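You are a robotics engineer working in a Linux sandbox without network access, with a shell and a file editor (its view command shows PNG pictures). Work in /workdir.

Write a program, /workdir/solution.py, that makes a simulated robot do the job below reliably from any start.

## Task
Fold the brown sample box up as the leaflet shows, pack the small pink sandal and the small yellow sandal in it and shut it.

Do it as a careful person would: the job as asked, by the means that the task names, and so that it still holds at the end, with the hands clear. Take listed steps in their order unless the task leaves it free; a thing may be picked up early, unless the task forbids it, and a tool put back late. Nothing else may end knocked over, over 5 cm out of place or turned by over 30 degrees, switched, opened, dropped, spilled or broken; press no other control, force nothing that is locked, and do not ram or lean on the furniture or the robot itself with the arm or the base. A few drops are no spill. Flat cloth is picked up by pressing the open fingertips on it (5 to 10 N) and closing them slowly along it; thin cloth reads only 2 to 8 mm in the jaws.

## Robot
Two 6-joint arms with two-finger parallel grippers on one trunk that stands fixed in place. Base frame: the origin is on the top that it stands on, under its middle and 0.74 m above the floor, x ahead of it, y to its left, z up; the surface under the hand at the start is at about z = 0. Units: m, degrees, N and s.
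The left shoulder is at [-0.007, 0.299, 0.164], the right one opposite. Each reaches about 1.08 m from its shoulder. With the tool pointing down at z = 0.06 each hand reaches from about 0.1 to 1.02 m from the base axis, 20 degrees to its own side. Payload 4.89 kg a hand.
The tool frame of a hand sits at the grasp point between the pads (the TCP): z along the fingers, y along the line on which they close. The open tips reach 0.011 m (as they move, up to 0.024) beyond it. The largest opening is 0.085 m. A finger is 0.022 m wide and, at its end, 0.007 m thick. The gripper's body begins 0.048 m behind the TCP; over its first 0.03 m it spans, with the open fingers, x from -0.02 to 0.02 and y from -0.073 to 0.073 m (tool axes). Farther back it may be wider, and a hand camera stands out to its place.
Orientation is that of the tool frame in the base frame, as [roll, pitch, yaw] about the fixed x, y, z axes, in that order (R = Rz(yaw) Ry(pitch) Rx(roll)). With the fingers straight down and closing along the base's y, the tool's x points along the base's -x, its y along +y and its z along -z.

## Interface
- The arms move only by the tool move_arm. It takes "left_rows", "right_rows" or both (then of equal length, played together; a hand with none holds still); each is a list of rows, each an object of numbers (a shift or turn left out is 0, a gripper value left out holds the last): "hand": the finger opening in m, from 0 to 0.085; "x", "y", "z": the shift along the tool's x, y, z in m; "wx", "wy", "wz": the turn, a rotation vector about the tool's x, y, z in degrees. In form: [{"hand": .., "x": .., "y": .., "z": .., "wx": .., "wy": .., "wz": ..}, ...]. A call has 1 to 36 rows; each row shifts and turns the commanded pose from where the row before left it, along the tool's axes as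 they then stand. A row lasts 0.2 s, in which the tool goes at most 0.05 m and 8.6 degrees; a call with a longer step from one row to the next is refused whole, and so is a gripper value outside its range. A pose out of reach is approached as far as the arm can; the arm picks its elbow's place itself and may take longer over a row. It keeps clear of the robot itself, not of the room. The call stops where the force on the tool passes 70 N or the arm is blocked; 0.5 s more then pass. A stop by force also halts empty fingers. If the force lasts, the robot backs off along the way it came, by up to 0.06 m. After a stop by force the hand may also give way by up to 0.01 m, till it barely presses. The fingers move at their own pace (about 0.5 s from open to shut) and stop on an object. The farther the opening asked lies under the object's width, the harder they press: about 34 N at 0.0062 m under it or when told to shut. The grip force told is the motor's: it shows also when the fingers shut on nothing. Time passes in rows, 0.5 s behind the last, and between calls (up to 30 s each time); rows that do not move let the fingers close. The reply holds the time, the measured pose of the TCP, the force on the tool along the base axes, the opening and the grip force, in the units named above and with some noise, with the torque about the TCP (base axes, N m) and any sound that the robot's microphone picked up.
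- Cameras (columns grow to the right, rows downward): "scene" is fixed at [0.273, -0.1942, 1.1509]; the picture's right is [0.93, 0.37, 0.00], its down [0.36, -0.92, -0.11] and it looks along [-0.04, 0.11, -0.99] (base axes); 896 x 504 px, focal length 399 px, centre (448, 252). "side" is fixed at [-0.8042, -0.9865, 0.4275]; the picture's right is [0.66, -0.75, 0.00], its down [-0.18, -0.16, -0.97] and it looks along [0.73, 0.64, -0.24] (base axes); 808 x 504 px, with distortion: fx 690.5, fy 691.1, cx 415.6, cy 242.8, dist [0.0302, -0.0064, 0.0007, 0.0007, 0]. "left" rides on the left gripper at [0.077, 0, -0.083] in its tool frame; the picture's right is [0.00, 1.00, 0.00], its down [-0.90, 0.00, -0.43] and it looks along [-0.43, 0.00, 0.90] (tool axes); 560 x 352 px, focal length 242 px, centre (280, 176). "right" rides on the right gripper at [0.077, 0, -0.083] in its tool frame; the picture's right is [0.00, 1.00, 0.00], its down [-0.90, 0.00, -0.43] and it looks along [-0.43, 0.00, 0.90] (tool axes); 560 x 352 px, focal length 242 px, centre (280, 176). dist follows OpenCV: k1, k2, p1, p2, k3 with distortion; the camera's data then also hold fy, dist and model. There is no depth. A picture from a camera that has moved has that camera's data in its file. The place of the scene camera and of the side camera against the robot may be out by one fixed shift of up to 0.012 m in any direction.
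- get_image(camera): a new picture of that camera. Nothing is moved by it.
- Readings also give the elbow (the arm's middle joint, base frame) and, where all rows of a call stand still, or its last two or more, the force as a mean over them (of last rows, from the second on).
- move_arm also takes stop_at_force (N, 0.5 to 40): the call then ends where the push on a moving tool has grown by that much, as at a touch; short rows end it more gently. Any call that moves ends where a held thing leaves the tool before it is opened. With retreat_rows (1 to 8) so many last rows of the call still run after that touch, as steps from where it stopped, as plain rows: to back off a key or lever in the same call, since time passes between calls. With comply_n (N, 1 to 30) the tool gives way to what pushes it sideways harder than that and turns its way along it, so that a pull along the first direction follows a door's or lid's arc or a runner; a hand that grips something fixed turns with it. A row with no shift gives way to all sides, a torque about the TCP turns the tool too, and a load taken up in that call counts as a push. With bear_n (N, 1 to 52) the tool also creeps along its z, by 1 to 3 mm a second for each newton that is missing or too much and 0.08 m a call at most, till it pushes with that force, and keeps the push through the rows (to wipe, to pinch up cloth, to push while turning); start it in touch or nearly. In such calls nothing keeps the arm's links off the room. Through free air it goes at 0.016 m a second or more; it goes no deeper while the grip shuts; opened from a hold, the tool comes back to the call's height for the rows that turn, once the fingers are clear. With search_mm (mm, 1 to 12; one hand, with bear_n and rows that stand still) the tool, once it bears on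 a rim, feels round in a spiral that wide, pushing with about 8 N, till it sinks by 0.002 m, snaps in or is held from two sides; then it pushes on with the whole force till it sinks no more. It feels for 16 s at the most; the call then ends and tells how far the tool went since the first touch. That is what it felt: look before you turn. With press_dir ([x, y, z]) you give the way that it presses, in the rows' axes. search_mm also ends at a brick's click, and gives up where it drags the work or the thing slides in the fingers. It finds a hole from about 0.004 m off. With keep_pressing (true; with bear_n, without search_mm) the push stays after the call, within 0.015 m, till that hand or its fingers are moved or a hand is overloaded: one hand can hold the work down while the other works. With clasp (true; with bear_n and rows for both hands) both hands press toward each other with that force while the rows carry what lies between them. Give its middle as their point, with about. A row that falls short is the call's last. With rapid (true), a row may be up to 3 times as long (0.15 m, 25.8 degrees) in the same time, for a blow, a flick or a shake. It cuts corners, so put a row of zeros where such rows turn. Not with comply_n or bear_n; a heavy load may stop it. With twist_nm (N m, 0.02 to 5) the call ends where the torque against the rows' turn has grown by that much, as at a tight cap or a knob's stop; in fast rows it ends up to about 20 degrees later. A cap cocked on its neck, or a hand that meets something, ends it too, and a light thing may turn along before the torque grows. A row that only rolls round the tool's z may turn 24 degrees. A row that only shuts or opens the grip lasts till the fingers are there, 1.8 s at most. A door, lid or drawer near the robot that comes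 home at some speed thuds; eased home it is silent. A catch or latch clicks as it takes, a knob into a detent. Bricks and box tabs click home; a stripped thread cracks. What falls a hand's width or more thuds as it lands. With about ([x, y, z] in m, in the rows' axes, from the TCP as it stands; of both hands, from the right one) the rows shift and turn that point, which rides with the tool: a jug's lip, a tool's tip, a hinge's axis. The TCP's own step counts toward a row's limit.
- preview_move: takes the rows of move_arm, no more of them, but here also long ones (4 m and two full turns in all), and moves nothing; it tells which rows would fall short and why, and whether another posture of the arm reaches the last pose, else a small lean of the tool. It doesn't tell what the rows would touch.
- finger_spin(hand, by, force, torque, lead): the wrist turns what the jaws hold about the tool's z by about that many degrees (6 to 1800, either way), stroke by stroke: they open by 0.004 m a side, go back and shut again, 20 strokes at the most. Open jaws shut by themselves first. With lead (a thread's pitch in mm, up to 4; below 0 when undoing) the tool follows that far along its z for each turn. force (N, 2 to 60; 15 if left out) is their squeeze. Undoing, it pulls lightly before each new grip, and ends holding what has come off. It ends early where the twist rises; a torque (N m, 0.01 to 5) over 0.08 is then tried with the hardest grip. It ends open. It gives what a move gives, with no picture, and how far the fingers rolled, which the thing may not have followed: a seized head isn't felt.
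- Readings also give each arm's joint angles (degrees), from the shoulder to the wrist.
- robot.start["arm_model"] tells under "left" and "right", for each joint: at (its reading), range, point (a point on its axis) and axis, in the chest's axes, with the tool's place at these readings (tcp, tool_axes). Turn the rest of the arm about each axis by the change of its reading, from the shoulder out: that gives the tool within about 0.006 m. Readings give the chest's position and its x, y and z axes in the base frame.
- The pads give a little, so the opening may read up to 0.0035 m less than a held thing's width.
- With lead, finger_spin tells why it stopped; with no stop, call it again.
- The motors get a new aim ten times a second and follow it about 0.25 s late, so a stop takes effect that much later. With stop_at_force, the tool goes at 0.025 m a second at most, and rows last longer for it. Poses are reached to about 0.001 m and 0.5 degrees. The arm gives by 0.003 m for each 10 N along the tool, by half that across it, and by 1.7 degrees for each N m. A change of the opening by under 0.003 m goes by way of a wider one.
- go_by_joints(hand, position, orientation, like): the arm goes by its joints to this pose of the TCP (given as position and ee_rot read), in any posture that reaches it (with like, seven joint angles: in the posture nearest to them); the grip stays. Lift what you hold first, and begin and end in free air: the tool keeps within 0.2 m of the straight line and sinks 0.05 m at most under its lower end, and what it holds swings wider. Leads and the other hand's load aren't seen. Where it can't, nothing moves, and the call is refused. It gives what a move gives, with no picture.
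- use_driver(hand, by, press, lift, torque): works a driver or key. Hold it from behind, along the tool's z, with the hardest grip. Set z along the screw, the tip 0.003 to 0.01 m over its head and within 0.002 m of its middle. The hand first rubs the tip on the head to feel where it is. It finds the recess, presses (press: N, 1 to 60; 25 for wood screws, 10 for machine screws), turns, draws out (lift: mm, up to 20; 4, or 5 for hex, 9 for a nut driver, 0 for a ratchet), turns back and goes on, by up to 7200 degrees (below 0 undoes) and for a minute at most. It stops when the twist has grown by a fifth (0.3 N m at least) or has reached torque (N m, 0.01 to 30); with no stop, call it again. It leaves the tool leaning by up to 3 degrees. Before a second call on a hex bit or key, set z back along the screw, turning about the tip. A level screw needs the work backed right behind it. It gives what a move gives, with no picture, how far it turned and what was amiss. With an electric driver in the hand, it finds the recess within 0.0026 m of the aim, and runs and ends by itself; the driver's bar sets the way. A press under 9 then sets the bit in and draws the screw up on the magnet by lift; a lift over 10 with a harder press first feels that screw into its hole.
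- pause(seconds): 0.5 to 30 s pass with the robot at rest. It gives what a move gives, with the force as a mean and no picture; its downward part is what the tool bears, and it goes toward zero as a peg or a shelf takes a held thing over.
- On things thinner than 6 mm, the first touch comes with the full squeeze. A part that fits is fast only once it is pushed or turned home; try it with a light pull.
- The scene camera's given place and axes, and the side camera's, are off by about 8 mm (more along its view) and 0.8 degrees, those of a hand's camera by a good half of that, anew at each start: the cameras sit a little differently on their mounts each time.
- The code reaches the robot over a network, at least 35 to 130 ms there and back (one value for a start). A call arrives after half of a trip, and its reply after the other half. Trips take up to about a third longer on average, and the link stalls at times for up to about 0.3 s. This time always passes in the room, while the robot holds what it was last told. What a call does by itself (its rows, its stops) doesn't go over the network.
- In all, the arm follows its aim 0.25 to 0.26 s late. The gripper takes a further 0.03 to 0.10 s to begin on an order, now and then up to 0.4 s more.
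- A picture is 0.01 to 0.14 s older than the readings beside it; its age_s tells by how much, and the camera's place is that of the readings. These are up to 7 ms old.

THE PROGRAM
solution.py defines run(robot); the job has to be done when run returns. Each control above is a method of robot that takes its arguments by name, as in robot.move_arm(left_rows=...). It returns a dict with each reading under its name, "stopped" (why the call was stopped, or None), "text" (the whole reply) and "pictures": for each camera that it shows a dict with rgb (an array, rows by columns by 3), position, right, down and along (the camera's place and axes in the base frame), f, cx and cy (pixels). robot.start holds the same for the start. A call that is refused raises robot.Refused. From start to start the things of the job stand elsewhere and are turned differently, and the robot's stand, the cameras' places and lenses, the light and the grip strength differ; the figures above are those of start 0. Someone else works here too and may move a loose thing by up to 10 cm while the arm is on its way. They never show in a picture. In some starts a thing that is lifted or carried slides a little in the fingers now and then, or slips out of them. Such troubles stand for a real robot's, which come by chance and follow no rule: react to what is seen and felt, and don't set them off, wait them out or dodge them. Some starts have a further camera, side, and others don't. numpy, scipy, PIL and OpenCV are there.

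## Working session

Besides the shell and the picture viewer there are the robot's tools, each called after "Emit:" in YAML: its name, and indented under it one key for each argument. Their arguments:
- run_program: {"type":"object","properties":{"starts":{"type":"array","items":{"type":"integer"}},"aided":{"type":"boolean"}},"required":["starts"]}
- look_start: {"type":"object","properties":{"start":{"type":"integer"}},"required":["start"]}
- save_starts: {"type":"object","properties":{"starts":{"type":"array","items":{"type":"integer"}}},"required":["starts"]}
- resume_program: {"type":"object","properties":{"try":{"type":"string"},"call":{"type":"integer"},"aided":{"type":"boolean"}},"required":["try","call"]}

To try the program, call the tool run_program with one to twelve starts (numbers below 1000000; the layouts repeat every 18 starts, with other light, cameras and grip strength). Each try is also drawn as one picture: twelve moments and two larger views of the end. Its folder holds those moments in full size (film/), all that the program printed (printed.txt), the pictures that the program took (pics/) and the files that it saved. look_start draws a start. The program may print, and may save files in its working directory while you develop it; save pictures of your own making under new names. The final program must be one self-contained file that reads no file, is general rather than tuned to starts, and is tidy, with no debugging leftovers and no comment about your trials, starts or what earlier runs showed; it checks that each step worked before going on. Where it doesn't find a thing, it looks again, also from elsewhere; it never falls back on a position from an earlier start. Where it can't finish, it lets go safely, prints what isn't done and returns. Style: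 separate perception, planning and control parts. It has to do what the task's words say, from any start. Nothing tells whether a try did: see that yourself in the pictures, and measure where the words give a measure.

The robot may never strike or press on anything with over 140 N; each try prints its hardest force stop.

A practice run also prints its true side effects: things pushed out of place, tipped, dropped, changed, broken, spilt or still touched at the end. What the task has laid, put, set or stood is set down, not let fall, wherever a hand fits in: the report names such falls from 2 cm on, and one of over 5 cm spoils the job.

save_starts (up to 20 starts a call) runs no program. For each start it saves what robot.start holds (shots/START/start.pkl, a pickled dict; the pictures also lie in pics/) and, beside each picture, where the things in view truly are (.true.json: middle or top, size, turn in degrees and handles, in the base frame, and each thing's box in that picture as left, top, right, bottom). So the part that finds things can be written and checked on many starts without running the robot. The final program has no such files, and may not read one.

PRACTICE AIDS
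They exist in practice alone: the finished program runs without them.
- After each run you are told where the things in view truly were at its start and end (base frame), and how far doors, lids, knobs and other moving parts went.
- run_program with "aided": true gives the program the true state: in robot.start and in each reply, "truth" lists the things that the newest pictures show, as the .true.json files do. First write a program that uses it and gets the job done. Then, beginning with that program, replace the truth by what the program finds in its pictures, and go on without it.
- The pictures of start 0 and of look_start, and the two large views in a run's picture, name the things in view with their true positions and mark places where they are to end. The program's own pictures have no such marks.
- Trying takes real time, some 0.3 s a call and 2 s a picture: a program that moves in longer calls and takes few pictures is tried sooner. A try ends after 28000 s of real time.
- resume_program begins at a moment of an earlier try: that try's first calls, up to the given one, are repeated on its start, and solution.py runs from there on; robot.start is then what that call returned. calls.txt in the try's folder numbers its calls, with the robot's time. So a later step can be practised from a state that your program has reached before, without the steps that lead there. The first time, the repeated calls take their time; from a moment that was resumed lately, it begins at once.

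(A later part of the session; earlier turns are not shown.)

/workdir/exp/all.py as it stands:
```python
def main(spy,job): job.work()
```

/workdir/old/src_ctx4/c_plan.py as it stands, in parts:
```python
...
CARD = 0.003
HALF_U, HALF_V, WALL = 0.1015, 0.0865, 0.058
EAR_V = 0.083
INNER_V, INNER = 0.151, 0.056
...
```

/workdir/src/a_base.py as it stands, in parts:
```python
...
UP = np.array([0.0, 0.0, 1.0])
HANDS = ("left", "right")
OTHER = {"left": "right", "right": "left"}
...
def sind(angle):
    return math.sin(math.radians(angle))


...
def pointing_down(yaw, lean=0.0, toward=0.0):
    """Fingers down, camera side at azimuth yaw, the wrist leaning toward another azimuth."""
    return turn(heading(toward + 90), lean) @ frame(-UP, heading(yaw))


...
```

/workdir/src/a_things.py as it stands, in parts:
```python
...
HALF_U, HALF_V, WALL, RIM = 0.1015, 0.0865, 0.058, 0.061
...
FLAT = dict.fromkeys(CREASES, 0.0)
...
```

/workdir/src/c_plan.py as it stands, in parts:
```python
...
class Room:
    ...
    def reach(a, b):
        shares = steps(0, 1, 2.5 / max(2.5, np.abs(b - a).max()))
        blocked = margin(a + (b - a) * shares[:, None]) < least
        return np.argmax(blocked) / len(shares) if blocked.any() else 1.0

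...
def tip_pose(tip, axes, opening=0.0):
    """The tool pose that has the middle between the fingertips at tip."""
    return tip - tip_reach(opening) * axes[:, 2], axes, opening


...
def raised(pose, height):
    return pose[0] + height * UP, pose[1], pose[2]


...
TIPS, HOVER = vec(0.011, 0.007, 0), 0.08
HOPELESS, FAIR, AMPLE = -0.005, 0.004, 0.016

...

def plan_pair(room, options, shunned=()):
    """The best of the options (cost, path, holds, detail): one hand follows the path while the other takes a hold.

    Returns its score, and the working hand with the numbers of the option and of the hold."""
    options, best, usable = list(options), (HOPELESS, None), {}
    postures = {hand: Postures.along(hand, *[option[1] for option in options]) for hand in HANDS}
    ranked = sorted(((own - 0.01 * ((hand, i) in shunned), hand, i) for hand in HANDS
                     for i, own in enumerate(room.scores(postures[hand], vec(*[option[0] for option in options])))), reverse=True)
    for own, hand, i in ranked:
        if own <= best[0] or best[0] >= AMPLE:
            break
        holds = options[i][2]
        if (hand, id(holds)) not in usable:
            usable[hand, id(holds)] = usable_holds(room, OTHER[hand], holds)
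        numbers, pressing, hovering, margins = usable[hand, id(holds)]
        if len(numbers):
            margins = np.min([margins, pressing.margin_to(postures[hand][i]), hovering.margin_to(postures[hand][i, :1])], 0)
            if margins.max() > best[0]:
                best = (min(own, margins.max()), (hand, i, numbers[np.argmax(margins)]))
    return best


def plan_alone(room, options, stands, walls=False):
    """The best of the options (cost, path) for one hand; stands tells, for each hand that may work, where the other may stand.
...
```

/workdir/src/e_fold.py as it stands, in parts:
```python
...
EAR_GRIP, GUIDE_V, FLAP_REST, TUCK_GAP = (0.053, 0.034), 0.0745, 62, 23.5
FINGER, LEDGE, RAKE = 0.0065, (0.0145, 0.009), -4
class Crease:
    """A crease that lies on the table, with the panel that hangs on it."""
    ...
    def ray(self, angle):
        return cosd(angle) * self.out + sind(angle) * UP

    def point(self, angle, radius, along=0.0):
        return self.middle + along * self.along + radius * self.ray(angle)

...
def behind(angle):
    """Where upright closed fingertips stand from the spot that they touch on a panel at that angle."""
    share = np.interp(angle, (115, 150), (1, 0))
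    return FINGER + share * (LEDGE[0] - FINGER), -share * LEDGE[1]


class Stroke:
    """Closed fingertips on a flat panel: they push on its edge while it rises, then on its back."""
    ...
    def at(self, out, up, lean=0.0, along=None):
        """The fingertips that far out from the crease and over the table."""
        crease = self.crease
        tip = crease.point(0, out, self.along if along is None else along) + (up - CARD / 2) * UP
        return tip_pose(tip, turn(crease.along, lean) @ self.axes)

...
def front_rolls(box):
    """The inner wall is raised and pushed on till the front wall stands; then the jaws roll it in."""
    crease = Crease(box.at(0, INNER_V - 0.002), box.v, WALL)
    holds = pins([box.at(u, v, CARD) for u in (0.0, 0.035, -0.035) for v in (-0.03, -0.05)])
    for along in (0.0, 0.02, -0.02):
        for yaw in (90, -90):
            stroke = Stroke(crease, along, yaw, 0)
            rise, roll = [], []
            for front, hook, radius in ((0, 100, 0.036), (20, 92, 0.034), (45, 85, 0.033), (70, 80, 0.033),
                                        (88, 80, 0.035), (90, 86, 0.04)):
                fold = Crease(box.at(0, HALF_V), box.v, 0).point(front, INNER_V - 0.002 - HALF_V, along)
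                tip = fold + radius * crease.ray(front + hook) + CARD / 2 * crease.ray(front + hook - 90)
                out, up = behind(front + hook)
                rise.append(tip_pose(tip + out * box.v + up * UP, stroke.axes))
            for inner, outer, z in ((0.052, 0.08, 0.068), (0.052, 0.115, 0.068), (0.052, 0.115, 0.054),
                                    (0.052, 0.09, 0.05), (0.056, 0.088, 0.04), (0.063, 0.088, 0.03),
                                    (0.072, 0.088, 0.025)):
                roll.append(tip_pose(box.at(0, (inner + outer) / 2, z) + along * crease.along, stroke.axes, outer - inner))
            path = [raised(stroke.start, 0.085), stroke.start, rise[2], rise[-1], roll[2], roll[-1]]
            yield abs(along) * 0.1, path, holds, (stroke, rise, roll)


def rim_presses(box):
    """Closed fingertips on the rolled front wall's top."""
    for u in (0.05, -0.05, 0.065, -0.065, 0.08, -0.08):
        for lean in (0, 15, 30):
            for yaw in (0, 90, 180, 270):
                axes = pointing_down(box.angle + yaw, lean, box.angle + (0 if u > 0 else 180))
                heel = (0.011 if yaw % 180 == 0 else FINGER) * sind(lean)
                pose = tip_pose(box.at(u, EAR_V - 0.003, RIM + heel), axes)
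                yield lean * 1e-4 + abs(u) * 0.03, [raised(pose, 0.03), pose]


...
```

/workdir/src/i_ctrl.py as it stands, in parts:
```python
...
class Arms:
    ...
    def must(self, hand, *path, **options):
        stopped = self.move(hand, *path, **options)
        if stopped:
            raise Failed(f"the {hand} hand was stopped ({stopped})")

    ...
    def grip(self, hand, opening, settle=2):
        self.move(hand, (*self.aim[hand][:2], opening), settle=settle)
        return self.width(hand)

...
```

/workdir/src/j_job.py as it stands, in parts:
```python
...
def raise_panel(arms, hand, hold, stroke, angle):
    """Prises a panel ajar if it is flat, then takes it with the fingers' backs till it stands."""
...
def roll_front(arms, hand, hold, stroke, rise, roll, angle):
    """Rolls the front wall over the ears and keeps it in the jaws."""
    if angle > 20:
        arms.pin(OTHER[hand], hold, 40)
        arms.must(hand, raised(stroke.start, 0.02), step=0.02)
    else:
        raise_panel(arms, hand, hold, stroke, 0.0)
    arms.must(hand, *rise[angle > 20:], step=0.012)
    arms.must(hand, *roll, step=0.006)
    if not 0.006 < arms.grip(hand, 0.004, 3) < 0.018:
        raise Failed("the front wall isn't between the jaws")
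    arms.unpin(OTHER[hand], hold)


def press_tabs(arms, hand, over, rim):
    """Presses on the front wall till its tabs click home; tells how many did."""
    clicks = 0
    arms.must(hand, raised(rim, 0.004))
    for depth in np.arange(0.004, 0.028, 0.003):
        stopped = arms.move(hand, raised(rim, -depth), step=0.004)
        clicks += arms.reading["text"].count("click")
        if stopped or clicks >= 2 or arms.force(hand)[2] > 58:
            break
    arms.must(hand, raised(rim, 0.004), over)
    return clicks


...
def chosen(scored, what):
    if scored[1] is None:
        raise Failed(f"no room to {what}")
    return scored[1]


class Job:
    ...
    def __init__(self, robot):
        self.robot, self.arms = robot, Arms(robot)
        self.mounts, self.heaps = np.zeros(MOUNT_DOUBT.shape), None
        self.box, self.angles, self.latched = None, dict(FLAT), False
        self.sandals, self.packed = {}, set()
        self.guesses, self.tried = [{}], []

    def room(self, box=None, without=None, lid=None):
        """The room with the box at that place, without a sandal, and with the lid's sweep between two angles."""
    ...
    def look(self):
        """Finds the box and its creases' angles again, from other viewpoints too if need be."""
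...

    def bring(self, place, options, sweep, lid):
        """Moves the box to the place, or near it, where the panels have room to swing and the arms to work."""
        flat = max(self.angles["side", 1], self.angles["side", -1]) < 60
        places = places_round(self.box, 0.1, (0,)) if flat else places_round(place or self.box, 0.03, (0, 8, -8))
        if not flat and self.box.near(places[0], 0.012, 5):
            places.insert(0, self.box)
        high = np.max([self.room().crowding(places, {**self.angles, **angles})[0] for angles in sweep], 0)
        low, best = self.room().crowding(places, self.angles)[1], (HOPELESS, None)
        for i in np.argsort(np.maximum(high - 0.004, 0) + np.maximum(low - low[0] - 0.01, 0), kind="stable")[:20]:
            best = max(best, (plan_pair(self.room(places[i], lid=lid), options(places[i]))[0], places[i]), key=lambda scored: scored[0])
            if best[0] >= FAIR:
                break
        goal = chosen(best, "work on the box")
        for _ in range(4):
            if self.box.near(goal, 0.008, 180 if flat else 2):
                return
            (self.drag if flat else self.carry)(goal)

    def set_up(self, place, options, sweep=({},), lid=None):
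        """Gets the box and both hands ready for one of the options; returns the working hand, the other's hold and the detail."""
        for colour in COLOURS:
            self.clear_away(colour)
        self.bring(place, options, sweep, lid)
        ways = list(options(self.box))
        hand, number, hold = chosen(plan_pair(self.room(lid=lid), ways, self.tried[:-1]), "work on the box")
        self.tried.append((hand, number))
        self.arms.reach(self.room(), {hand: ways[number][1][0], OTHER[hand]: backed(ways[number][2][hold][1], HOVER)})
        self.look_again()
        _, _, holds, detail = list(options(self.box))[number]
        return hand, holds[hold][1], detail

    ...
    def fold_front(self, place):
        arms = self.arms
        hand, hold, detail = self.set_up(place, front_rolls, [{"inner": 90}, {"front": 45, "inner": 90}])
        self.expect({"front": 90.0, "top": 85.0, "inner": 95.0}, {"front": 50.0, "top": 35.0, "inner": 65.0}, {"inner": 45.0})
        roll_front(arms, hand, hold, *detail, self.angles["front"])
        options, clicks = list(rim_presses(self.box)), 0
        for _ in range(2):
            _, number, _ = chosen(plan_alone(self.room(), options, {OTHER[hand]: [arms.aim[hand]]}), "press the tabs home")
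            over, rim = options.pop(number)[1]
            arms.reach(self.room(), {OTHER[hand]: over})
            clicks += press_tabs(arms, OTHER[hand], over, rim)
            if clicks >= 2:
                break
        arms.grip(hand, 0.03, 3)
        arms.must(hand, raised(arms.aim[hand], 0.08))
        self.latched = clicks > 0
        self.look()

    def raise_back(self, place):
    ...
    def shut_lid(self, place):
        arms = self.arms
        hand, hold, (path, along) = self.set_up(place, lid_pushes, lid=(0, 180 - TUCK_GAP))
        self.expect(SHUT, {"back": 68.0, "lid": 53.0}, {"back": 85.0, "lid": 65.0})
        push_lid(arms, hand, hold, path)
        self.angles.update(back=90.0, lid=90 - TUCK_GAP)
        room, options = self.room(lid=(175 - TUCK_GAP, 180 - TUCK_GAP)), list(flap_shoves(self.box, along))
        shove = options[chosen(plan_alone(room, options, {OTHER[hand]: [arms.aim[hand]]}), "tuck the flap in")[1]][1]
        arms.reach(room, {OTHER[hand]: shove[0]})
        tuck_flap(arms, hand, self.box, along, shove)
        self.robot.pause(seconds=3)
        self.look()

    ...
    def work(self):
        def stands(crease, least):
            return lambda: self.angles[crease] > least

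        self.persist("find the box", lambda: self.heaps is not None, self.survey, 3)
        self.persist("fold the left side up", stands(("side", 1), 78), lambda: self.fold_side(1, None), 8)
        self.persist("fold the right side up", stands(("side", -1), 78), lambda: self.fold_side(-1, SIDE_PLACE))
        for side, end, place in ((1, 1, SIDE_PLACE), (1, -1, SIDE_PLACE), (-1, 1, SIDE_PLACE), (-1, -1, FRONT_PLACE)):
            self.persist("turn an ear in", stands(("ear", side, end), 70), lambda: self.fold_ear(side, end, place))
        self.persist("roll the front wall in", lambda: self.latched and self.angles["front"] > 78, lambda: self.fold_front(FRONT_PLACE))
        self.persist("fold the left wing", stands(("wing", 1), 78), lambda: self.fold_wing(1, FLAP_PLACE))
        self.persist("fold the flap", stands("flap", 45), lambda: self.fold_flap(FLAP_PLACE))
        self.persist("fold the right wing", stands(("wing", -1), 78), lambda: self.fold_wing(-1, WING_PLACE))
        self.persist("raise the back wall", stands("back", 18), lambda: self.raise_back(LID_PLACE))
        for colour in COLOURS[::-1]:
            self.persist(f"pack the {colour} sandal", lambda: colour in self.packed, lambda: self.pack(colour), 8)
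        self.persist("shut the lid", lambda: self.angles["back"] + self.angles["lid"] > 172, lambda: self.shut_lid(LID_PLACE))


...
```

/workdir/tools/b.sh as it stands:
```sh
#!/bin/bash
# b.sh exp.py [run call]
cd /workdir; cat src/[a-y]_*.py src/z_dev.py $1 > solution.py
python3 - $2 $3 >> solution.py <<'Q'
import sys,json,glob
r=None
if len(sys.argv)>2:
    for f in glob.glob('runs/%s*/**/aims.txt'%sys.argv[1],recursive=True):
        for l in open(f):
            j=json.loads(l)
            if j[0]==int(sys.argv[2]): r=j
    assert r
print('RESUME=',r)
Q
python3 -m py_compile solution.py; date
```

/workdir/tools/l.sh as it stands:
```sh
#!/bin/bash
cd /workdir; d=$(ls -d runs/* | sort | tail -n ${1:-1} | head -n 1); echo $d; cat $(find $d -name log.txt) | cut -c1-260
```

```bash
cd /workdir; python3 - <<'E'
import re
def sub(f,a,b):
    s=open(f).read(); assert s.count(a)==1,(f,a,s.count(a)); open(f,'w').write(s.replace(a,b))
sub('src/c_plan.py','HOPELESS, FAIR, AMPLE = -0.005, 0.004, 0.016','HOPELESS, FAIR, AMPLE = -0.005, 0.0, 0.016')
sub('src/c_plan.py','def plan_pair(room, options, shunned=()):','def plan_pair(room, options, hands=HANDS, shunned=()):')
sub('src/c_plan.py','''for option in options]) for hand in HANDS}
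    ranked = sorted(((own - 0.01 * ((hand, i) in shunned), hand, i) for hand in HANDS''','''for option in options]) for hand in hands}
    ranked = sorted(((own - 0.01 * ((hand, i) in shunned), hand, i) for hand in hands''')
sub('src/e_fold.py','''    for along in (0.0, 0.02, -0.02):
        for yaw in (90, -90):
            stroke = Stroke(crease, along, yaw, 0)
            rise, roll = [], []
            for front, hook, radius in ((0, 100, 0.036), (20, 92, 0.034), (45, 85, 0.033), (70, 80, 0.033),
                                        (88, 80, 0.035), (90, 86, 0.04)):
                fold = Crease(box.at(0, HALF_V), box.v, 0).point(front, INNER_V - 0.002 - HALF_V, along)
                tip = fold + radius * crease.ray(front + hook) + CARD / 2 * crease.ray(front + hook - 90)
                out, up = behind(front + hook)
                rise.append(tip_pose(tip + out * box.v + up * UP, stroke.axes))
            for inner, outer, z in ((0.052, 0.08, 0.068), (0.052, 0.115, 0.068), (0.052, 0.115, 0.054),
                                    (0.052, 0.09, 0.05), (0.056, 0.088, 0.04), (0.063, 0.088, 0.03),
                                    (0.072, 0.088, 0.025)):
                roll.append(tip_pose(box.at(0, (inner + outer) / 2, z) + along * crease.along, stroke.axes, outer - inner))
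            path = [raised(stroke.start, 0.085), stroke.start, rise[2], rise[-1], roll[2], roll[-1]]
            yield abs(along) * 0.1, path, holds, (stroke, rise, roll)


def rim_presses(box):
    """Closed fingertips on the rolled front wall's top."""
    for u in (0.05, -0.05, 0.065, -0.065, 0.08, -0.08):
        for lean in (0, 15, 30):
            for yaw in (0, 90, 180, 270):
                axes = pointing_down(box.angle + yaw, lean, box.angle + (0 if u > 0 else 180))
                heel = (0.011 if yaw % 180 == 0 else FINGER) * sind(lean)
                pose = tip_pose(box.at(u, EAR_V - 0.003, RIM + heel), axes)
                yield lean * 1e-4 + abs(u) * 0.03, [raised(pose, 0.03), pose]
''','''    for along in (0.02, 0.03):
        stroke, rise, roll = Stroke(crease, along, 90, 0), [], []
        for front, hook, radius in ((0, 100, 0.036), (20, 92, 0.034), (45, 85, 0.033), (70, 80, 0.033), (88, 80, 0.035), (90, 86, 0.04)):
            fold = Crease(box.at(0, HALF_V), box.v, 0).point(front, INNER_V - 0.002 - HALF_V, along)
            tip = fold + radius * crease.ray(front + hook) + CARD / 2 * crease.ray(front + hook - 90)
            out, up = behind(front + hook)
            rise.append(tip_pose(tip + out * box.v + up * UP, stroke.axes))
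        for inner, outer, z in ((0.052, 0.08, 0.068), (0.052, 0.115, 0.068), (0.052, 0.115, 0.054), (0.052, 0.09, 0.05),
                                (0.056, 0.088, 0.04), (0.063, 0.088, 0.03), (0.072, 0.088, 0.025)):
            roll.append(tip_pose(box.at(-along, (inner + outer) / 2, z), stroke.axes, outer - inner))
        path = [raised(stroke.start, 0.085), stroke.start, rise[2], rise[-1], roll[2], roll[-1]]
        yield along - 0.02, path, holds, (stroke, rise, roll)


def rim_presses(box, side):
    """Closed fingertips on the rolled front wall's top, toward that side."""
    for u in (0.05, 0.065, 0.08):
        for lean in (0, 15, 30):
            for yaw in (0, 90, 180, 270):
                axes = pointing_down(box.angle + yaw, side * lean, box.angle)
                heel = (0.011 if yaw % 180 == 0 else FINGER) * sind(lean)
                pose = tip_pose(box.at(side * u, EAR_V - 0.003, RIM + heel), axes)
                yield lean * 1e-4 + u * 0.03, [raised(pose, 0.03), pose]
''')
sub('src/j_job.py','''    def bring(self, place, options, sweep, lid):''','''    def bring(self, place, options, sweep, lid, hands):''')
sub('src/j_job.py','''options(places[i]))[0], places[i]), key''','''options(places[i]), hands)[0], places[i]), key''')
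sub('src/j_job.py','''    def set_up(self, place, options, sweep=({},), lid=None):''','''    def set_up(self, place, options, sweep=({},), lid=None, hands=HANDS):''')
sub('src/j_job.py','''self.bring(place, options, sweep, lid)''','''self.bring(place, options, sweep, lid, hands)''')
sub('src/j_job.py','''ways, self.tried[:-1])''','''ways, hands, self.tried[:-1])''')
sub('src/j_job.py','''{"front": 45, "inner": 90}])
        self.expect''','''{"front": 45, "inner": 90}], hands=("left",))
        self.expect''')
sub('src/j_job.py','''        options, clicks = list(rim_presses(self.box)), 0
        for _ in range(2):
            _, number, _ = chosen(plan_alone(self.room(), options, {OTHER[hand]: [arms.aim[hand]]}), "press the tabs home")
            over, rim = options.pop(number)[1]
            arms.reach(self.room(), {OTHER[hand]: over})
            clicks += press_tabs(arms, OTHER[hand], over, rim)
            if clicks >= 2:
                break
        arms.grip(hand, 0.03, 3)
        arms.must(hand, raised(arms.aim[hand], 0.08))
        self.latched = clicks > 0
        self.look()
''','''        self.press_rim(1, {OTHER[hand]: [arms.aim[hand]]})
        arms.grip(hand, 0.03, 3)
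        arms.must(hand, raised(arms.aim[hand], 0.08))
        self.look()
        for side in (-1, 1):
            if self.clicks == 1:
                self.press_rim(side, arms.stands(self.room()))
                self.look()

    def press_rim(self, side, stands):
        options = list(rim_presses(self.box, side))
        hand, number, other = chosen(plan_alone(self.room(), options, stands), "press the tabs home")
        self.arms.reach(self.room(), {hand: options[number][1][0], OTHER[hand]: other})
        self.clicks += press_tabs(self.arms, hand, *options[number][1], 2 - self.clicks)
''')
sub('src/j_job.py','''def press_tabs(arms, hand, over, rim):''','''def press_tabs(arms, hand, over, rim, tabs):''')
sub('src/j_job.py','''if stopped or clicks >= 2 or''','''if stopped or clicks >= tabs or''')
sub('src/j_job.py','''self.box, self.angles, self.latched = None, dict(FLAT), False''','''self.box, self.angles, self.clicks = None, dict(FLAT), 0''')
sub('src/j_job.py','''lambda: self.latched and''','''lambda: self.clicks and''')
sub('src/j_job.py','''lid_pushes, lid=(0, 180 - TUCK_GAP))''','''lid_pushes, lid=(0, 180 - TUCK_GAP), hands=("right",))''')
E
python3 tools/mock.py 0 3 6 13 16 17 > v/mock.txt; grep -c . v/mock.txt; grep -A4 "roll the\|shut the\|==" v/mock.txt | grep -v "^--" | grep "roll\|shut\|Trouble\|DONE\|FAIL\|==" | cut -c1-200
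```

```text
160
== 0
roll the front t261 16l0 16l0 {l7r35} {r32}
shut the lid t478 3r13 3r13 {r6l12} {l13}
DONE t511 200 14s
== 3
roll the front t264 14l0 14l0 {l8r35} {r7}
shut the lid t453 3r12 3r12 {r19l13} {l13}
DONE t489 195 13s
== 6
roll the front t271 15l0 15l0 {l8r34} {r32}
shut the lid t470 4r12 4r12 {r19l12} {l12}
DONE t504 195 13s
== 13
roll the front t274 16l0 16l0 {l8r36} {r32}
shut the lid t476 4r12 4r12 {r19l12} {l12}
DONE t511 196 12s
== 16
roll the front t269 8l0 8l0 {l8r34} {r32}
shut the lid t473 3r12 3r12 {r19l15} {l13}
DONE t509 196 17s
== 17
roll the front t252 12l0 12l0 {l8r35} {r32}
shut the lid t477 4r12 4r12 {r19l12} {l12}
DONE t511 198 14s
```

```bash
cd /workdir; tools/b.sh exp/all.py
```

```text
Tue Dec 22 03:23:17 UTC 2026
```

Emit:
run_program:
  starts: [0]
  aided: true

```text
start 0: the program ran to its end; ended at 353 s after 188 calls; force stops 0; side effects: sample box is still touched; sample box inner is still touched; picture: runs/064_start0/film.png
truly, at the start (base frame, m): brown sample box middle [0.153, -0.208, 0.002], turned -178.0 degrees; small pink sandal middle [0.058, 0.243, 0.015], turned 25.0 degrees; brown sample box inside top [0.153, -0.21, 0.003], turned -178.0 degrees; small yellow sandal middle [0.193, 0.066, 0.015], turned -149.0 degrees; box leaflet middle [0.609, -0.33, 0.133], turned -93.0 degrees; grey t-shirt middle [0.43, -0.019, 0.047]; folded teal t-shirt middle [0.467, -0.724, 0.029], turned -89.0 degrees; folded teal t-shirt middle [0.484, -0.719, 0.009], turned -91.0 degrees; brown sample box left lid wing middle [0.28, -0.434, 0.002], turned to 0.0 degrees (shut 90.0, open 0.0); jewel stud middle [0.438, 0.234, 0.022], turned 0.0 degrees; brown sample box left back ear middle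 [0.287, -0.317, 0.002], turned to 0.0 degrees (shut 90.0, open 0.0); low glitter strap middle [0.524, 0.302, 0.025], turned 0.0 degrees; tall silver strap middle [0.47, 0.302, 0.034], turned 0.0 degrees; brown sample box left front ear middle [0.28, -0.092, 0.002], turned to -0.0 degrees (shut 90.0, open 0.0)
truly, at the end (base frame, m): brown sample box middle [0.162, -0.131, 0.001], turned 176.0 degrees; small pink sandal middle [0.058, 0.243, 0.015], turned 25.0 degrees; brown sample box inside top [0.162, -0.132, 0.003], turned 176.0 degrees; small yellow sandal middle [0.271, 0.133, 0.015], turned -30.0 degrees; brown sample box inner wall middle [0.171, 0.023, 0.035], turned to 68.5 degrees (shut 90.0, open 0.0); brown sample box wall top middle [0.171, 0.017, 0.006], turned to 13.0 degrees (shut 90.0, open 0.0); brown sample box left back ear middle [0.23, -0.216, 0.032], turned to 93.6 degrees (shut 90.0, open 0.0); brown sample box left side middle [0.265, -0.137, 0.031], turned to 87.1 degrees (shut 90.0, open 0.0); brown sample box front wall middle [0.169, -0.015, 0.003], turned to 3.1 degrees (shut 90.0, open 0.0); brown sample box back wall middle [0.155, -0.246, 0.002], turned to 0.2 degrees (shut 90.0, open 0.0); brown sample box right front ear middle [0.093, -0.042, 0.032], turned to 87.7 degrees (shut 90.0, open 0.0); brown sample box left front ear middle [0.241, -0.051, 0.032], turned to 88.1 degrees (shut 90.0, open 0.0); brown sample box right back ear middle [0.083, -0.207, 0.032], turned to 93.5 degrees (shut 90.0, open 0.0); brown sample box right side middle [0.059, -0.124, 0.031], turned to 86.7 degrees (shut 90.0, open 0.0); bent shank middle [0.257, 0.212, 0.035], turned 0.0 degrees; brown sample box lid middle [0.148, -0.357, 0.002],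 turned to -0.2 degrees (shut 90.0, open 0.0)
truly, parts that move: brown sample box left lid wing turns from 90 (shut) to 0 (open) degrees: 0 at the start, 0 to 0.4 on the way, 0.4 at the end; brown sample box left back ear turns from 90 (shut) to 0 (open) degrees: 0 at the start, -78.9 to 160.2 on the way, 93.6 at the end; brown sample box left front ear turns from 90 (shut) to 0 (open) degrees: -0 at the start, -78.8 to 160.4 on the way, 88.1 at the end; brown sample box front wall turns from 90 (shut) to 0 (open) degrees: -0 at the start, -5.1 to 3.1 on the way, 3.1 at the end; brown sample box left side turns from 90 (shut) to 0 (open) degrees: 0 at the start, 0 to 161.8 on the way, 87.1 at the end; brown sample box wall top turns from 90 (shut) to 0 (open) degrees: -0 at the start, -0.5 to 13 on the way, 13 at the end; brown sample box back wall turns from 90 (shut) to 0 (open) degrees: -0 at the start, -3.1 to 1.3 on the way, 0.2 at the end; brown sample box inner wall turns from 90 (shut) to 0 (open) degrees: -0 at the start, -0 to 68.5 on the way, 68.5 at the end
```

```bash
cd /workdir; tools/l.sh
```

```text
runs/064_start0
STEP find the box #0 t0 03:23:41 None None
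 #4 reach l 12 [299 302 297] F [ 0 -1  0] w0.0 [ 153 -208] 2  
 #5 reach r 15 [ 178 -176  270] F [0 0 0] w0.2 [ 153 -208] 2  
 #7 reach r 13 [ 179 -166  209] F [ 0  0 -1] w0.2 [ 153 -208] 2  
 #9 reach r 13 [ 166 -178  181] F [ 0 -1 -1] w0.2 [ 153 -208] 2  
 #12 reach r 36 [-117 -719  328] F [0 0 0] w0.2 [ 153 -208] 2  
 #13 reach r 6 [-236 -627  348] F [0 0 0] w0.2 [ 153 -208] 2  
 #14 reach l 14 [ 177 -178  270] F [-1  0  0] w0.0 [ 153 -208] 2  
 #16 reach l 13 [ 183 -166  209] F [0 0 0] w0.0 [ 153 -208] 2  
 #18 reach l 35 [ 163 -176  178] F [0 0 0] w0.0 [ 153 -208] 2  
 #21 reach l 9 [ 16 347 249] F [-1  1  0] w0.0 [0 1] 0  
STEP fold the left side up #23 t44 03:24:44 (153,-209,1.9) [0.4 -0.8 -0.1]
transfer 0.008 (('left', (180, 0, 0)), '(270,135,-30.0)') 0.0s
 #24 reach l 5 [ 28 264 148] F [ 0 -1  0] w72.4 [0 1] 0  
sandal yellow (195,66,-148.5) [-1.7 1.0 0.5] (0.015, 0)
 #26 move_sandal l 5 [ 31 262  26] F [0 0 0] w72.4 [0 1] 0  
 #27 move_sandal l 4 [ 31 262  26] F [0 0 1] w53.1 [0 1] 0  
 #28 carry_sandal l 5 [ 32 262 149] F [0 0 0] w53.1 [0 1] 0  
 #29 reach l 18 [146 328 148] F [1 0 0] w53.1 [0 1] 0  
 #30 carry_sandal l 5 [145 329  43] F [0 0 0] w53.1 [0 1] 0  
 #31 carry_sandal l 3 [146 327  27] F [2 1 6] w53.1 [0 1] 0  
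 #32 move_sandal l 4 [146 327  27] F [ 0  0 -1] w61.2 [0 1] 0  
 #33 move_sandal l 4 [144 329 151] F [0 0 0] w61.2 [0 1] 0  
sandal yellow (270,134,-30.0) [-1.4 0.4 0.0] (0.015, 0)
pair 0.018 ('left', 17, 377) 0.1s
pair 0.018 ('left', 17, 377) 0.1s
 #35 reach r 36 [ 213 -106  158] F [0 0 0] w0.2 [0 1] 0  
 #36 reach r 17 [-125   77   98] F [ 0 -1  1] w0.2 [0 1] 0  
 #37 reach l 17 [173  69 115] F [0 0 0] w0.0 [0 1] 0  
FIT #40 t78 (153,-208,1.8) [0.1 -0.5 -0.1] 274 11 [0.2 0.3 0.1]   0.2s
 #41 pin r 2 [-78  73  34] F [-1 -1  0] w0.2 [0 0] 0  
 #42 pin r 3 [-80  73  27] F [ 2  0 17] w0.2 [0 0] 0  
 #43 pin r 2 [-80  73  27] F [ 5 -4 43] w0.2 [0 0] 0  
 #44 prise_edge l 5 [174  69  32] F [-1  0  1] w0.0 [0 0] 0  
 #45 prise_edge l 3 [172  71  24] F [-1 -1  7] w0.0 [0 0] 0  
 #46 prise_edge l 2 [164  72  24] F [4 0 6] w0.0 [0 0] 0  
 #47 prise_edge l 1 [163  71  24] F [8 0 6] w0.0 [0 0] 0  
 #48 prise_edge l 1 [162  72  24] F [16 -2  2] w0.0 [0 0] 0  
 #49 prise_edge l 10 [129  72  75] F [11  2 15] w0.0 [-1  1] 0  ls=64
 #50 raise_panel l 5 [174  73  30] F [-1  0 -1] w0.0 [-1  1] 0  ls=29
 #51 raise_panel l 11 [119  72  63] F [3 2 0] w0.0 [-1  1] 0  ls=86
 #52 fold_over l 20 [60 59 40] F [12 11 27] w0.0 [-1  0] 0  lbe=-79 lfe=-79 ls=162
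 #53 fold_over l 13 [150  75 118] F [0 0 0] w0.0 [-1  0] 0  lbe=-39 lfe=-39 ls=86
 #54 unpin r 4 [-119   72   98] F [0 0 0] w0.2 [-1  0] 0  
FIT #57 t103 (151,-209,1.7) [-0.6 -0.3 -0.0] 293 12 [0.2 0.4 0.1]  ls=88/86 lfe=-39/-39 lbe=-39/-39 0.6s
STEP fold the right side up #57 t103 03:26:14 (151,-209,1.7) [-0.6 -0.3 -0.0]
pair 0.009 ('right', 12, 228) 0.4s
 #58 reach l 26 [116 -27 110] F [1 0 0] w70.6 [1 0] 0  
FIT #61 t111 (153,-209,1.7) [0.7 -0.3 -0.0] 279 14 [0.3 0.4 0.1]  ls=89/86 lfe=-38/-39 lbe=-39/-39 0.2s
 #62 carry l 2 [117 -29  51] F [0 0 0] w70.6 [-1  0] 0  
 #63 carry l 5 [101 -30  52] F [-1  0  1] w2.7 [-1  0] 0  ls=90
 #64 carry l 6 [101 -29  52] F [-1  0  4] w2.7 [-1  0] 0  
 #65 carry l 6 [116 -31 121] F [0 0 0] w70.0 [-1  0] 0  ls=86
pair 0.009 ('right', 12, 228) 0.4s
 #66 reach r 17 [-176   69  115] F [0 0 0] w0.2 [-1  0] 0  
 #67 reach l 11 [ 72 118  94] F [-1  0  1] w0.1 [-1  0] 0  
FIT #70 t126 (198,-134,28.2) [-1.1 0.6 26.2] 319 9 [0.3 0.4 0.1]  ls=86/86 lfe=-40/-39 lbe=-39/-39 0.2s
 #71 pin l 2 [54 77 30] F [ 0 -1  0] w0.1 [ 1 -1] 0  
 #72 pin l 3 [54 76 24] F [-1  7 18] w0.1 [ 1 -1] 0  
 #73 pin l 2 [54 77 24] F [ 0 11 39] w0.1 [ 1 -1] 0  
 #74 prise_edge r 5 [-174   71   31] F [0 0 0] w0.2 [ 1 -1] 0  
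 #75 prise_edge r 3 [-172   70   24] F [-5  0 11] w0.2 [ 1 -1] 0  
 #76 prise_edge r 2 [-163   70   24] F [-9  0 13] w0.2 [ 0 -2] 0  
 #77 prise_edge r 1 [-163   69   24] F [-15  -2  15] w0.2 [ 0 -2] 0  
 #78 prise_edge r 10 [-129   68   75] F [-11  -3  14] w0.2 [ 1 -2] 0  rs=64
 #79 raise_panel r 6 [-173   70   30] F [0 1 0] w0.2 [ 1 -2] 0  rs=28
 #80 raise_panel r 11 [-120   69   62] F [-3 -1  2] w0.2 [ 1 -2] 0  rs=84
 #81 fold_over r 20 [-60  56  39] F [-24   0  34] w0.2 [ 3 -3] 1  rbe=-79 rfe=-79 rs=162
 #82 fold_over r 13 [-151   68  121] F [0 1 1] w0.2 [ 3 -3] 1  rbe=-40 rfe=-40 rs=87
 #83 unpin l 4 [ 72 109  94] F [0 0 0] w0.1 [ 3 -3] 1  
FIT #86 t150 (201,-136,28.7) [-0.9 0.1 27.0] 349 20 [0.2 0.2 0.1]  ls=86/86 lfe=-40/-39 lbe=-39/-39 rs=87/87 rfe=-41/-40 rbe=-38/-40 0.7s
STEP turn an ear in #86 t150 03:27:49 (201,-136,28.7) [-0.9 0.1 27.0]
pair 0.03 ('left', 0, 681) 0.7s
pair 0.03 ('left', 0, 681) 0.6s
 #87 reach r 32 [  82 -221  106] F [1 0 0] w0.2 [1 0] 0  
 #88 reach l 16 [137 122 117] F [-1  0  0] w34.7 [1 0] 0  
sandal pink (35,227,22.5) [-27.6 -4.8 -2.5] (0.015, 0)
FIT #91 t164 (202,-135,28.6) [0.1 0.6 0.0] 281 12 [0.3 0.3 0.1]  ls=86/86 lfe=-40/-39 lbe=-37/-39 rs=87/87 rfe=-41/-40 rbe=-38/-40 0.2s
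 #92 pin r 2 [  82 -220   33] F [0 0 0] w0.2 [ 0 -1] 0  
 #93 pin r 3 [  81 -220   26] F [-2  3 20] w0.2 [ 0 -1] 0  
 #94 pin r 1 [  81 -220   26] F [-1  4 32] w0.2 [ 0 -1] 0  
 #95 twist_ear l 2 [136 123  58] F [ 0 -1  0] w34.7 [ 0 -1] 0  
 #96 pinch l 4 [135 122  59] F [ 0 -1  0] w3.4 [ 0 -1] 0 1 bw=-3 fw=1 lfe=-40 lid=2 ls=88
 #97 twist_ear l 36 [86 34 60] F [-8  5  6] w3.7 [ 0 -1] 0  lfe=160
 #98 twist_ear l 2 [86 34 60] F [-6  4  6] w3.7 [ 0 -1] 0  
 #99 twist_ear l 9 [52 65 59] F [4 3 2] w2.8 [ 0 -1] 0  lfe=110 ls=90
 #100 twist_ear l 5 [ 54  67 121] F [0 0 0] w35.2 [ 0 -1] 0  lfe=88 ls=85
 #101 unpin r 4 [  77 -219  106] F [0 0 0] w0.2 [-1  0] -1  
FIT #104 t185 (201,-137,28.6) [-0.4 -0.8 0.1] 314 0 [0.3 0.5 0.1]  ls=85/85 lfe=89/88 lbe=-38/-39 rs=87/87 rfe=-41/-40 rbe=-38/-40 0.9s
STEP turn an ear in #104 t185 03:28:52 (201,-137,28.6) [-0.4 -0.8 0.1]
pair 0.03 ('right', 0, 136) 0.4s
pair 0.03 ('right', 0, 136) 0.3s
 #105 reach r 36 [ 130 -132  116] F [ 0 -1  0] w34.7 [0 1] -1  
 #106 reach r 5 [ 134 -124  117] F [ 0  1 -1] w34.7 [0 1] -1  
 #107 reach l 31 [ 80 189 107] F [1 0 0] w0.0 [0 1] -1  
FIT #110 t204 (201,-136,28.5) [0.1 -0.5 0.0] 240 5 [0.4 0.5 0.1]  ls=85/85 lfe=89/88 lbe=-38/-39 rs=88/87 rfe=-40/-40 rbe=-38/-40 0.2s
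 #111 pin l 2 [ 78 192  30] F [1 0 1] w0.0 [0 1] 0  
 #112 pin l 3 [ 79 191  26] F [-2  6 20] w0.0 [0 1] 0  
 #113 pin l 1 [ 79 191  26] F [-1  8 30] w0.0 [0 1] 0  
 #114 twist_ear r 2 [ 135 -123   59] F [0 0 0] w34.7 [0 1] 0  
 #115 pinch r 4 [ 135 -123   60] F [-1  0  1] w3.2 [0 1] 0 1 bw=1 fw=-5 iw=2 lbe=-38 ls=87 wt=1
 #116 twist_ear r 36 [ 83 -36  62] F [-10 -17  15] w3.5 [-2  1] 0  lbe=160 ls=88
 #117 twist_ear r 21 [ 84 -35  62] F [ -8 -13  13] w3.9 [-1  0] 0  
 #118 twist_ear r 9 [ 51 -67  61] F [-1 -1  4] w2.8 [-1  0] 0  lbe=109 ls=90
 #119 twist_ear r 5 [ 51 -67 118] F [2 0 0] w34.9 [-1  0] 0  lbe=94 ls=87
 #120 unpin l 4 [ 81 191 108] F [0 0 0] w0.0 [-1  0] 0  
FIT #123 t229 (200,-137,27.8) [-0.5 -0.1 -0.6] 217 22 [0.4 0.5 0.1]  ls=89/87 lfe=89/88 lbe=93/94 rs=88/87 rfe=-40/-40 rbe=-38/-40 0.6s
STEP turn an ear in #123 t229 03:30:08 (200,-137,27.8) [-0.5 -0.1 -0.6]
pair 0.013 ('right', 5, 136) 0.2s
pair 0.013 ('right', 5, 136) 0.2s
 #124 reach r 21 [-125  109  114] F [ 0  0 -1] w34.9 [1 0] 0  
FIT #127 t235 (199,-137,27.8) [-0.8 0.0 -0.7] 225 6 [0.4 0.5 0.1]  ls=89/87 lfe=89/88 lbe=93/94 rs=87/87 rfe=-40/-40 rbe=-38/-40 0.2s
 #128 pin l 2 [ 81 191  29] F [-1  1  0] w0.0 [1 0] 0  
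 #129 pin l 3 [ 80 191  27] F [-2  5 17] w0.0 [1 0] 0  
 #130 pin l 1 [ 80 191  26] F [-1  9 30] w0.0 [1 0] 0  
 #131 twist_ear r 2 [-134  119   58] F [0 0 0] w34.9 [1 0] 0  
 #132 pinch r 4 [-133  119   59] F [2 2 0] w3.3 [1 0] 0 1 fw=1 rs=88
 #133 twist_ear r 36 [-86  38  61] F [6 8 3] w4.5 [-1 -2] -1  rfe=159 rs=89
 #134 twist_ear r 2 [-86  38  61] F [6 9 2] w4.9 [-1 -2] -1  
 #135 twist_ear r 9 [-56  65  59] F [-2  2  5] w2.9 [ 0 -2] 0  rfe=110 rs=92
 #136 twist_ear r 5 [-70  69 118] F [-1 -1  1] w34.9 [ 0 -2] 0  rfe=88 rs=85
 #137 unpin l 4 [ 76 190 108] F [ 1 -1  0] w0.0 [ 0 -2] 0  
FIT #140 t256 (199,-139,27.6) [-0.9 -0.1 -1.0] 305 10 [0.3 0.5 0.1]  ls=87/87 lfe=89/88 lbe=93/94 rs=88/85 rfe=90/88 rbe=-40/-40 0.5s
STEP turn an ear in #140 t256 03:31:02 (199,-139,27.6) [-0.9 -0.1 -1.0]
pair 0.001 ('left', 5, 1081) 0.3s
 #141 reach r 15 [-118   29  112] F [0 0 0] w70.1 [1 0] 0  
FIT #144 t261 (199,-139,27.7) [-0.8 -0.1 -1.0] 223 17 [0.5 0.8 0.1]  ls=87/87 lfe=91/88 lbe=93/94 rs=88/85 rfe=90/88 rbe=-40/-40 0.2s
 #145 carry r 2 [-120   29   51] F [1 0 0] w70.1 [1 0] 0  
 #146 carry r 5 [-102   28   52] F [ 0  0 -1] w2.7 [-1  0] 0  rs=90
 #147 carry r 6 [-102   28   52] F [0 0 0] w2.7 [0 0] 0  
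 #148 carry r 6 [-120   28  123] F [-1  0  0] w70.0 [ 0 -1] 0  rs=88
pair 0.001 ('left', 5, 1081) 0.4s
 #149 reach r 33 [ 109 -370   95] F [0 0 0] w0.0 [ 0 -1] 0  
 #150 reach l 9 [-128 -110  118] F [1 0 0] w35.2 [ 0 -1] 0  
FIT #153 t279 (160,-131,-4.0) [0.2 -0.3 0.1] 199 40 [0.7 0.4 0.2] UNSOUND ls=87/87 lfe=91/88 lbe=93/94 rs=88/88 rfe=90/88 rbe=-39/-40 0.7s
 #154 reach l 22 [113 439 298] F [-1  0  0] w0.0 [ 0 -1] 0  
 #155 reach r 19 [-14  -1 328] F [ 0 -1  0] w0.0 [ 0 -1] 0  
FIT #157 t290 (160,-131,-4.0) [-0.0 -0.3 -0.0] 401 57 [0.5 0.3 0.1]  ls=87/87 lfe=91/88 lbe=93/94 rs=88/88 rfe=90/88 rbe=-39/-40 0.3s
 #158 reach r 19 [ 107 -372   94] F [ 1  0 -1] w0.0 [0 0] 0  
 #159 reach l 20 [-127 -109  112] F [0 0 0] w34.9 [0 0] 0  
 #160 pin r 2 [  78 -342   31] F [1 0 0] w0.0 [0 0] 0  
 #161 pin r 3 [  77 -342   24] F [-5  0 16] w0.0 [0 0] 0  rs=87
 #162 pin r 2 [  77 -342   24] F [-5 -3 30] w0.0 [0 0] 0  
 #163 twist_ear l 2 [-132 -121   60] F [ 0 -1  0] w34.9 [0 0] 0  
 #164 pinch l 4 [-132 -121   60] F [-2  0  1] w3.0 [0 0] 0 1 bw=1 rbe=-38 rs=89
 #165 twist_ear l 36 [-86 -37  62] F [ 3 -9  5] w4.4 [-1  1] 0  rbe=160
 #166 twist_ear l 21 [-86 -37  62] F [  5 -10   5] w4.4 [-1  1] 0  
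 #167 twist_ear l 9 [-55 -65  61] F [-2  0  5] w2.4 [1 1] 0  rbe=110 rs=90
 #168 twist_ear l 5 [-68 -70 119] F [-1  0  0] w34.7 [1 1] 0  rbe=94 rs=87
 #169 unpin r 4 [ 107 -367   97] F [0 0 0] w0.0 [1 1] 0  
FIT #172 t324 (161,-130,-3.9) [-0.1 -0.4 0.1] 303 15 [0.2 0.4 0.1]  ls=87/87 lfe=91/88 lbe=93/94 rs=88/87 rfe=90/88 rbe=90/94 0.7s
STEP roll the front wall in #172 t324 03:32:49 (161,-130,-3.9) [-0.1 -0.4 0.1]
pair 0.016 ('left', 0, 343) 0.2s
pair 0.016 ('left', 0, 343) 0.2s
 #173 reach l 9 [-22 224 115] F [ 0  0 -1] w0.0 [0 0] 0  
 #174 reach r 36 [ 50 -42 106] F [ 0 -1  0] w0.0 [0 0] 0  
 #175 reach r 1 [ 50 -42 106] F [0 0 0] w0.0 [0 0] 0  
FIT #178 t337 (160,-129,-4.1) [-0.7 1.2 0.0] 259 28 [0.2 0.5 0.1]  ls=86/87 lfe=91/88 lbe=93/94 rs=88/87 rfe=90/88 rbe=90/94 0.3s
 #179 pin r 2 [ 31 -27  33] F [0 1 0] w0.0 [ 1 -1] 0  
 #180 pin r 3 [ 32 -27  28] F [-10   0  29] w0.0 [ 1 -1] 0  
 #181 pin r 1 [ 32 -27  28] F [-13  -1  43] w0.0 [ 1 -1] 0  
 #182 prise_edge l 5 [-20 218  32] F [ 0 -1 -1] w0.0 [ 1 -1] 0  
 #183 prise_edge l 3 [-19 219  24] F [-2  1  6] w0.0 [ 1 -1] 0  
 #184 prise_edge l 2 [-18 211  24] F [0 3 8] w0.0 [ 1 -1] 0  
 #185 prise_edge l 1 [-18 210  24] F [ 1 12 14] w0.0 [ 1 -1] 0  
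 #186 prise_edge l 10 [-19 175  74] F [-4  7 15] w0.0 [ 2 -2] 0  iw=58 wt=10
 #187 raise_panel l 6 [-19 223  32] F [0 0 0] w0.0 [ 2 -2] 0  iw=26 wt=2
 #188 raise_panel l 11 [-17 169  62] F [2 2 2] w0.0 [ 2 -2] 0  fw=3 iw=68 wt=13
EXC TypeError('slice indices must be integers or None or have an __index__ method') [('run', 1863), ('main', 1866), ('work', 1766), ('persist', 1858), ('persist', 1553), ('act', 1857), ('<lambda>', 1766), ('fold_front', 1656), ('roll_front', 1389)]
END #188 t353 03:33:40 fw=3 iw=68 lbe=94 lfe=88 ls=87 rbe=94 rfe=88 rs=87 wt=13
```

```bash
cd /workdir; python3 - <<'E'
def sub(f,a,b):
    s=open(f).read(); assert s.count(a)==1,(f,a,s.count(a)); open(f,'w').write(s.replace(a,b))
sub('src/j_job.py','''        arms.must(hand, raised(stroke.start, 0.02), step=0.02)
    else:
        raise_panel(arms, hand, hold, stroke, 0.0)
    arms.must(hand, *rise[angle > 20:], step=0.012)''','''        arms.must(hand, raised(stroke.start, 0.02), step=0.02)
        rise = rise[1:]
    else:
        raise_panel(arms, hand, hold, stroke, 0.0)
    arms.must(hand, *rise, step=0.012)''')
E
tools/b.sh exp/all.py 064 172
```

```text
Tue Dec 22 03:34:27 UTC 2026
```

Emit:
resume_program:
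  try: "064_start0"
  call: 172
  aided: true

```text
start 0: the program ran to its end; ended at 393 s after 35 calls; force stops 1, the hardest at 79 N; side effects: sample box front is still touched; sample box inner is still touched; sample box lid is still touched; sample box flap is still touched; picture: runs/065_start0/film.png
truly, at the start (base frame, m): brown sample box middle [0.153, -0.208, 0.002], turned -178.0 degrees; small pink sandal middle [0.058, 0.243, 0.015], turned 25.0 degrees; brown sample box inside top [0.153, -0.21, 0.003], turned -178.0 degrees; small yellow sandal middle [0.193, 0.066, 0.015], turned -149.0 degrees; box leaflet middle [0.609, -0.33, 0.133], turned -93.0 degrees; grey t-shirt middle [0.43, -0.019, 0.047]; folded teal t-shirt middle [0.467, -0.724, 0.029], turned -89.0 degrees; folded teal t-shirt middle [0.484, -0.719, 0.009], turned -91.0 degrees; brown sample box left lid wing middle [0.28, -0.434, 0.002], turned to 0.0 degrees (shut 90.0, open 0.0); jewel stud middle [0.438, 0.234, 0.022], turned 0.0 degrees; brown sample box left back ear middle [0.287, -0.317, 0.002], turned to 0.0 degrees (shut 90.0, open 0.0); low glitter strap middle [0.524, 0.302, 0.025], turned 0.0 degrees; tall silver strap middle [0.47, 0.302, 0.034], turned 0.0 degrees; brown sample box left front ear middle [0.28, -0.092, 0.002], turned to -0.0 degrees (shut 90.0, open 0.0)
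truly, at the end (base frame, m): brown sample box middle [0.297, -0.003, 0.296], turned 106.0 degrees; small pink sandal middle [0.058, 0.243, 0.015], turned 25.0 degrees; brown sample box inside top [0.295, -0.003, 0.298], turned 106.0 degrees; small yellow sandal middle [0.271, 0.133, 0.015], turned -30.0 degrees; brown sample box right front ear middle [0.353, 0.095, 0.313], turned to 90.0 degrees (shut 90.0, open 0.0); brown sample box wall top middle [0.37, 0.033, 0.358], turned to 57.5 degrees (shut 90.0, open 0.0); brown sample box inner wall middle [0.37, 0.027, 0.332], turned to 121.7 degrees (shut 90.0, open 0.0); brown sample box front wall middle [0.376, 0.028, 0.329], turned to 90.5 degrees (shut 90.0, open 0.0); brown sample box left lid wing middle [0.112, -0.184, 0.299], turned to -0.5 degrees (shut 90.0, open 0.0); brown sample box left back ear middle [0.236, -0.089, 0.337], turned to 93.1 degrees (shut 90.0, open 0.0); brown sample box right side middle [0.266, 0.098, 0.303], turned to 88.9 degrees (shut 90.0, open 0.0); brown sample box lid middle [0.083, -0.071, 0.274], turned to -4.1 degrees (shut 90.0, open 0.0); brown sample box left front ear middle [0.393, -0.041, 0.344], turned to 90.0 degrees (shut 90.0, open 0.0); brown sample box back wall middle [0.186, -0.037, 0.29], turned to -2.5 degrees (shut 90.0, open 0.0); brown sample box left side middle [0.322, -0.093, 0.346], turned to 88.9 degrees (shut 90.0, open 0.0); brown sample box right back ear middle [0.196, 0.047, 0.306], turned to 92.9 degrees (shut 90.0, open 0.0)
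truly, parts that move: brown sample box left lid wing turns from 90 (shut) to 0 (open) degrees: 0 at the start, -0.5 to 0.4 on the way, -0.5 at the end; brown sample box left back ear turns from 90 (shut) to 0 (open) degrees: 0 at the start, -78.9 to 160.2 on the way, 93.1 at the end; brown sample box left front ear turns from 90 (shut) to 0 (open) degrees: -0 at the start, -78.8 to 160 on the way, 90 at the end; brown sample box front wall turns from 90 (shut) to 0 (open) degrees: -0 at the start, -4.2 to 90.5 on the way, 90.5 at the end; brown sample box left side turns from 90 (shut) to 0 (open) degrees: 0 at the start, 0 to 161.9 on the way, 88.9 at the end; brown sample box wall top turns from 90 (shut) to 0 (open) degrees: -0 at the start, -0.5 to 59.2 on the way, 57.5 at the end; brown sample box back wall turns from 90 (shut) to 0 (open) degrees: -0 at the start, -6.9 to 1.7 on the way, -2.5 at the end; brown sample box inner wall turns from 90 (shut) to 0 (open) degrees: -0 at the start, -0 to 132 on the way, 121.7 at the end
Trouble with the step 'roll the front wall in': the right hand was stopped (fell short)
```

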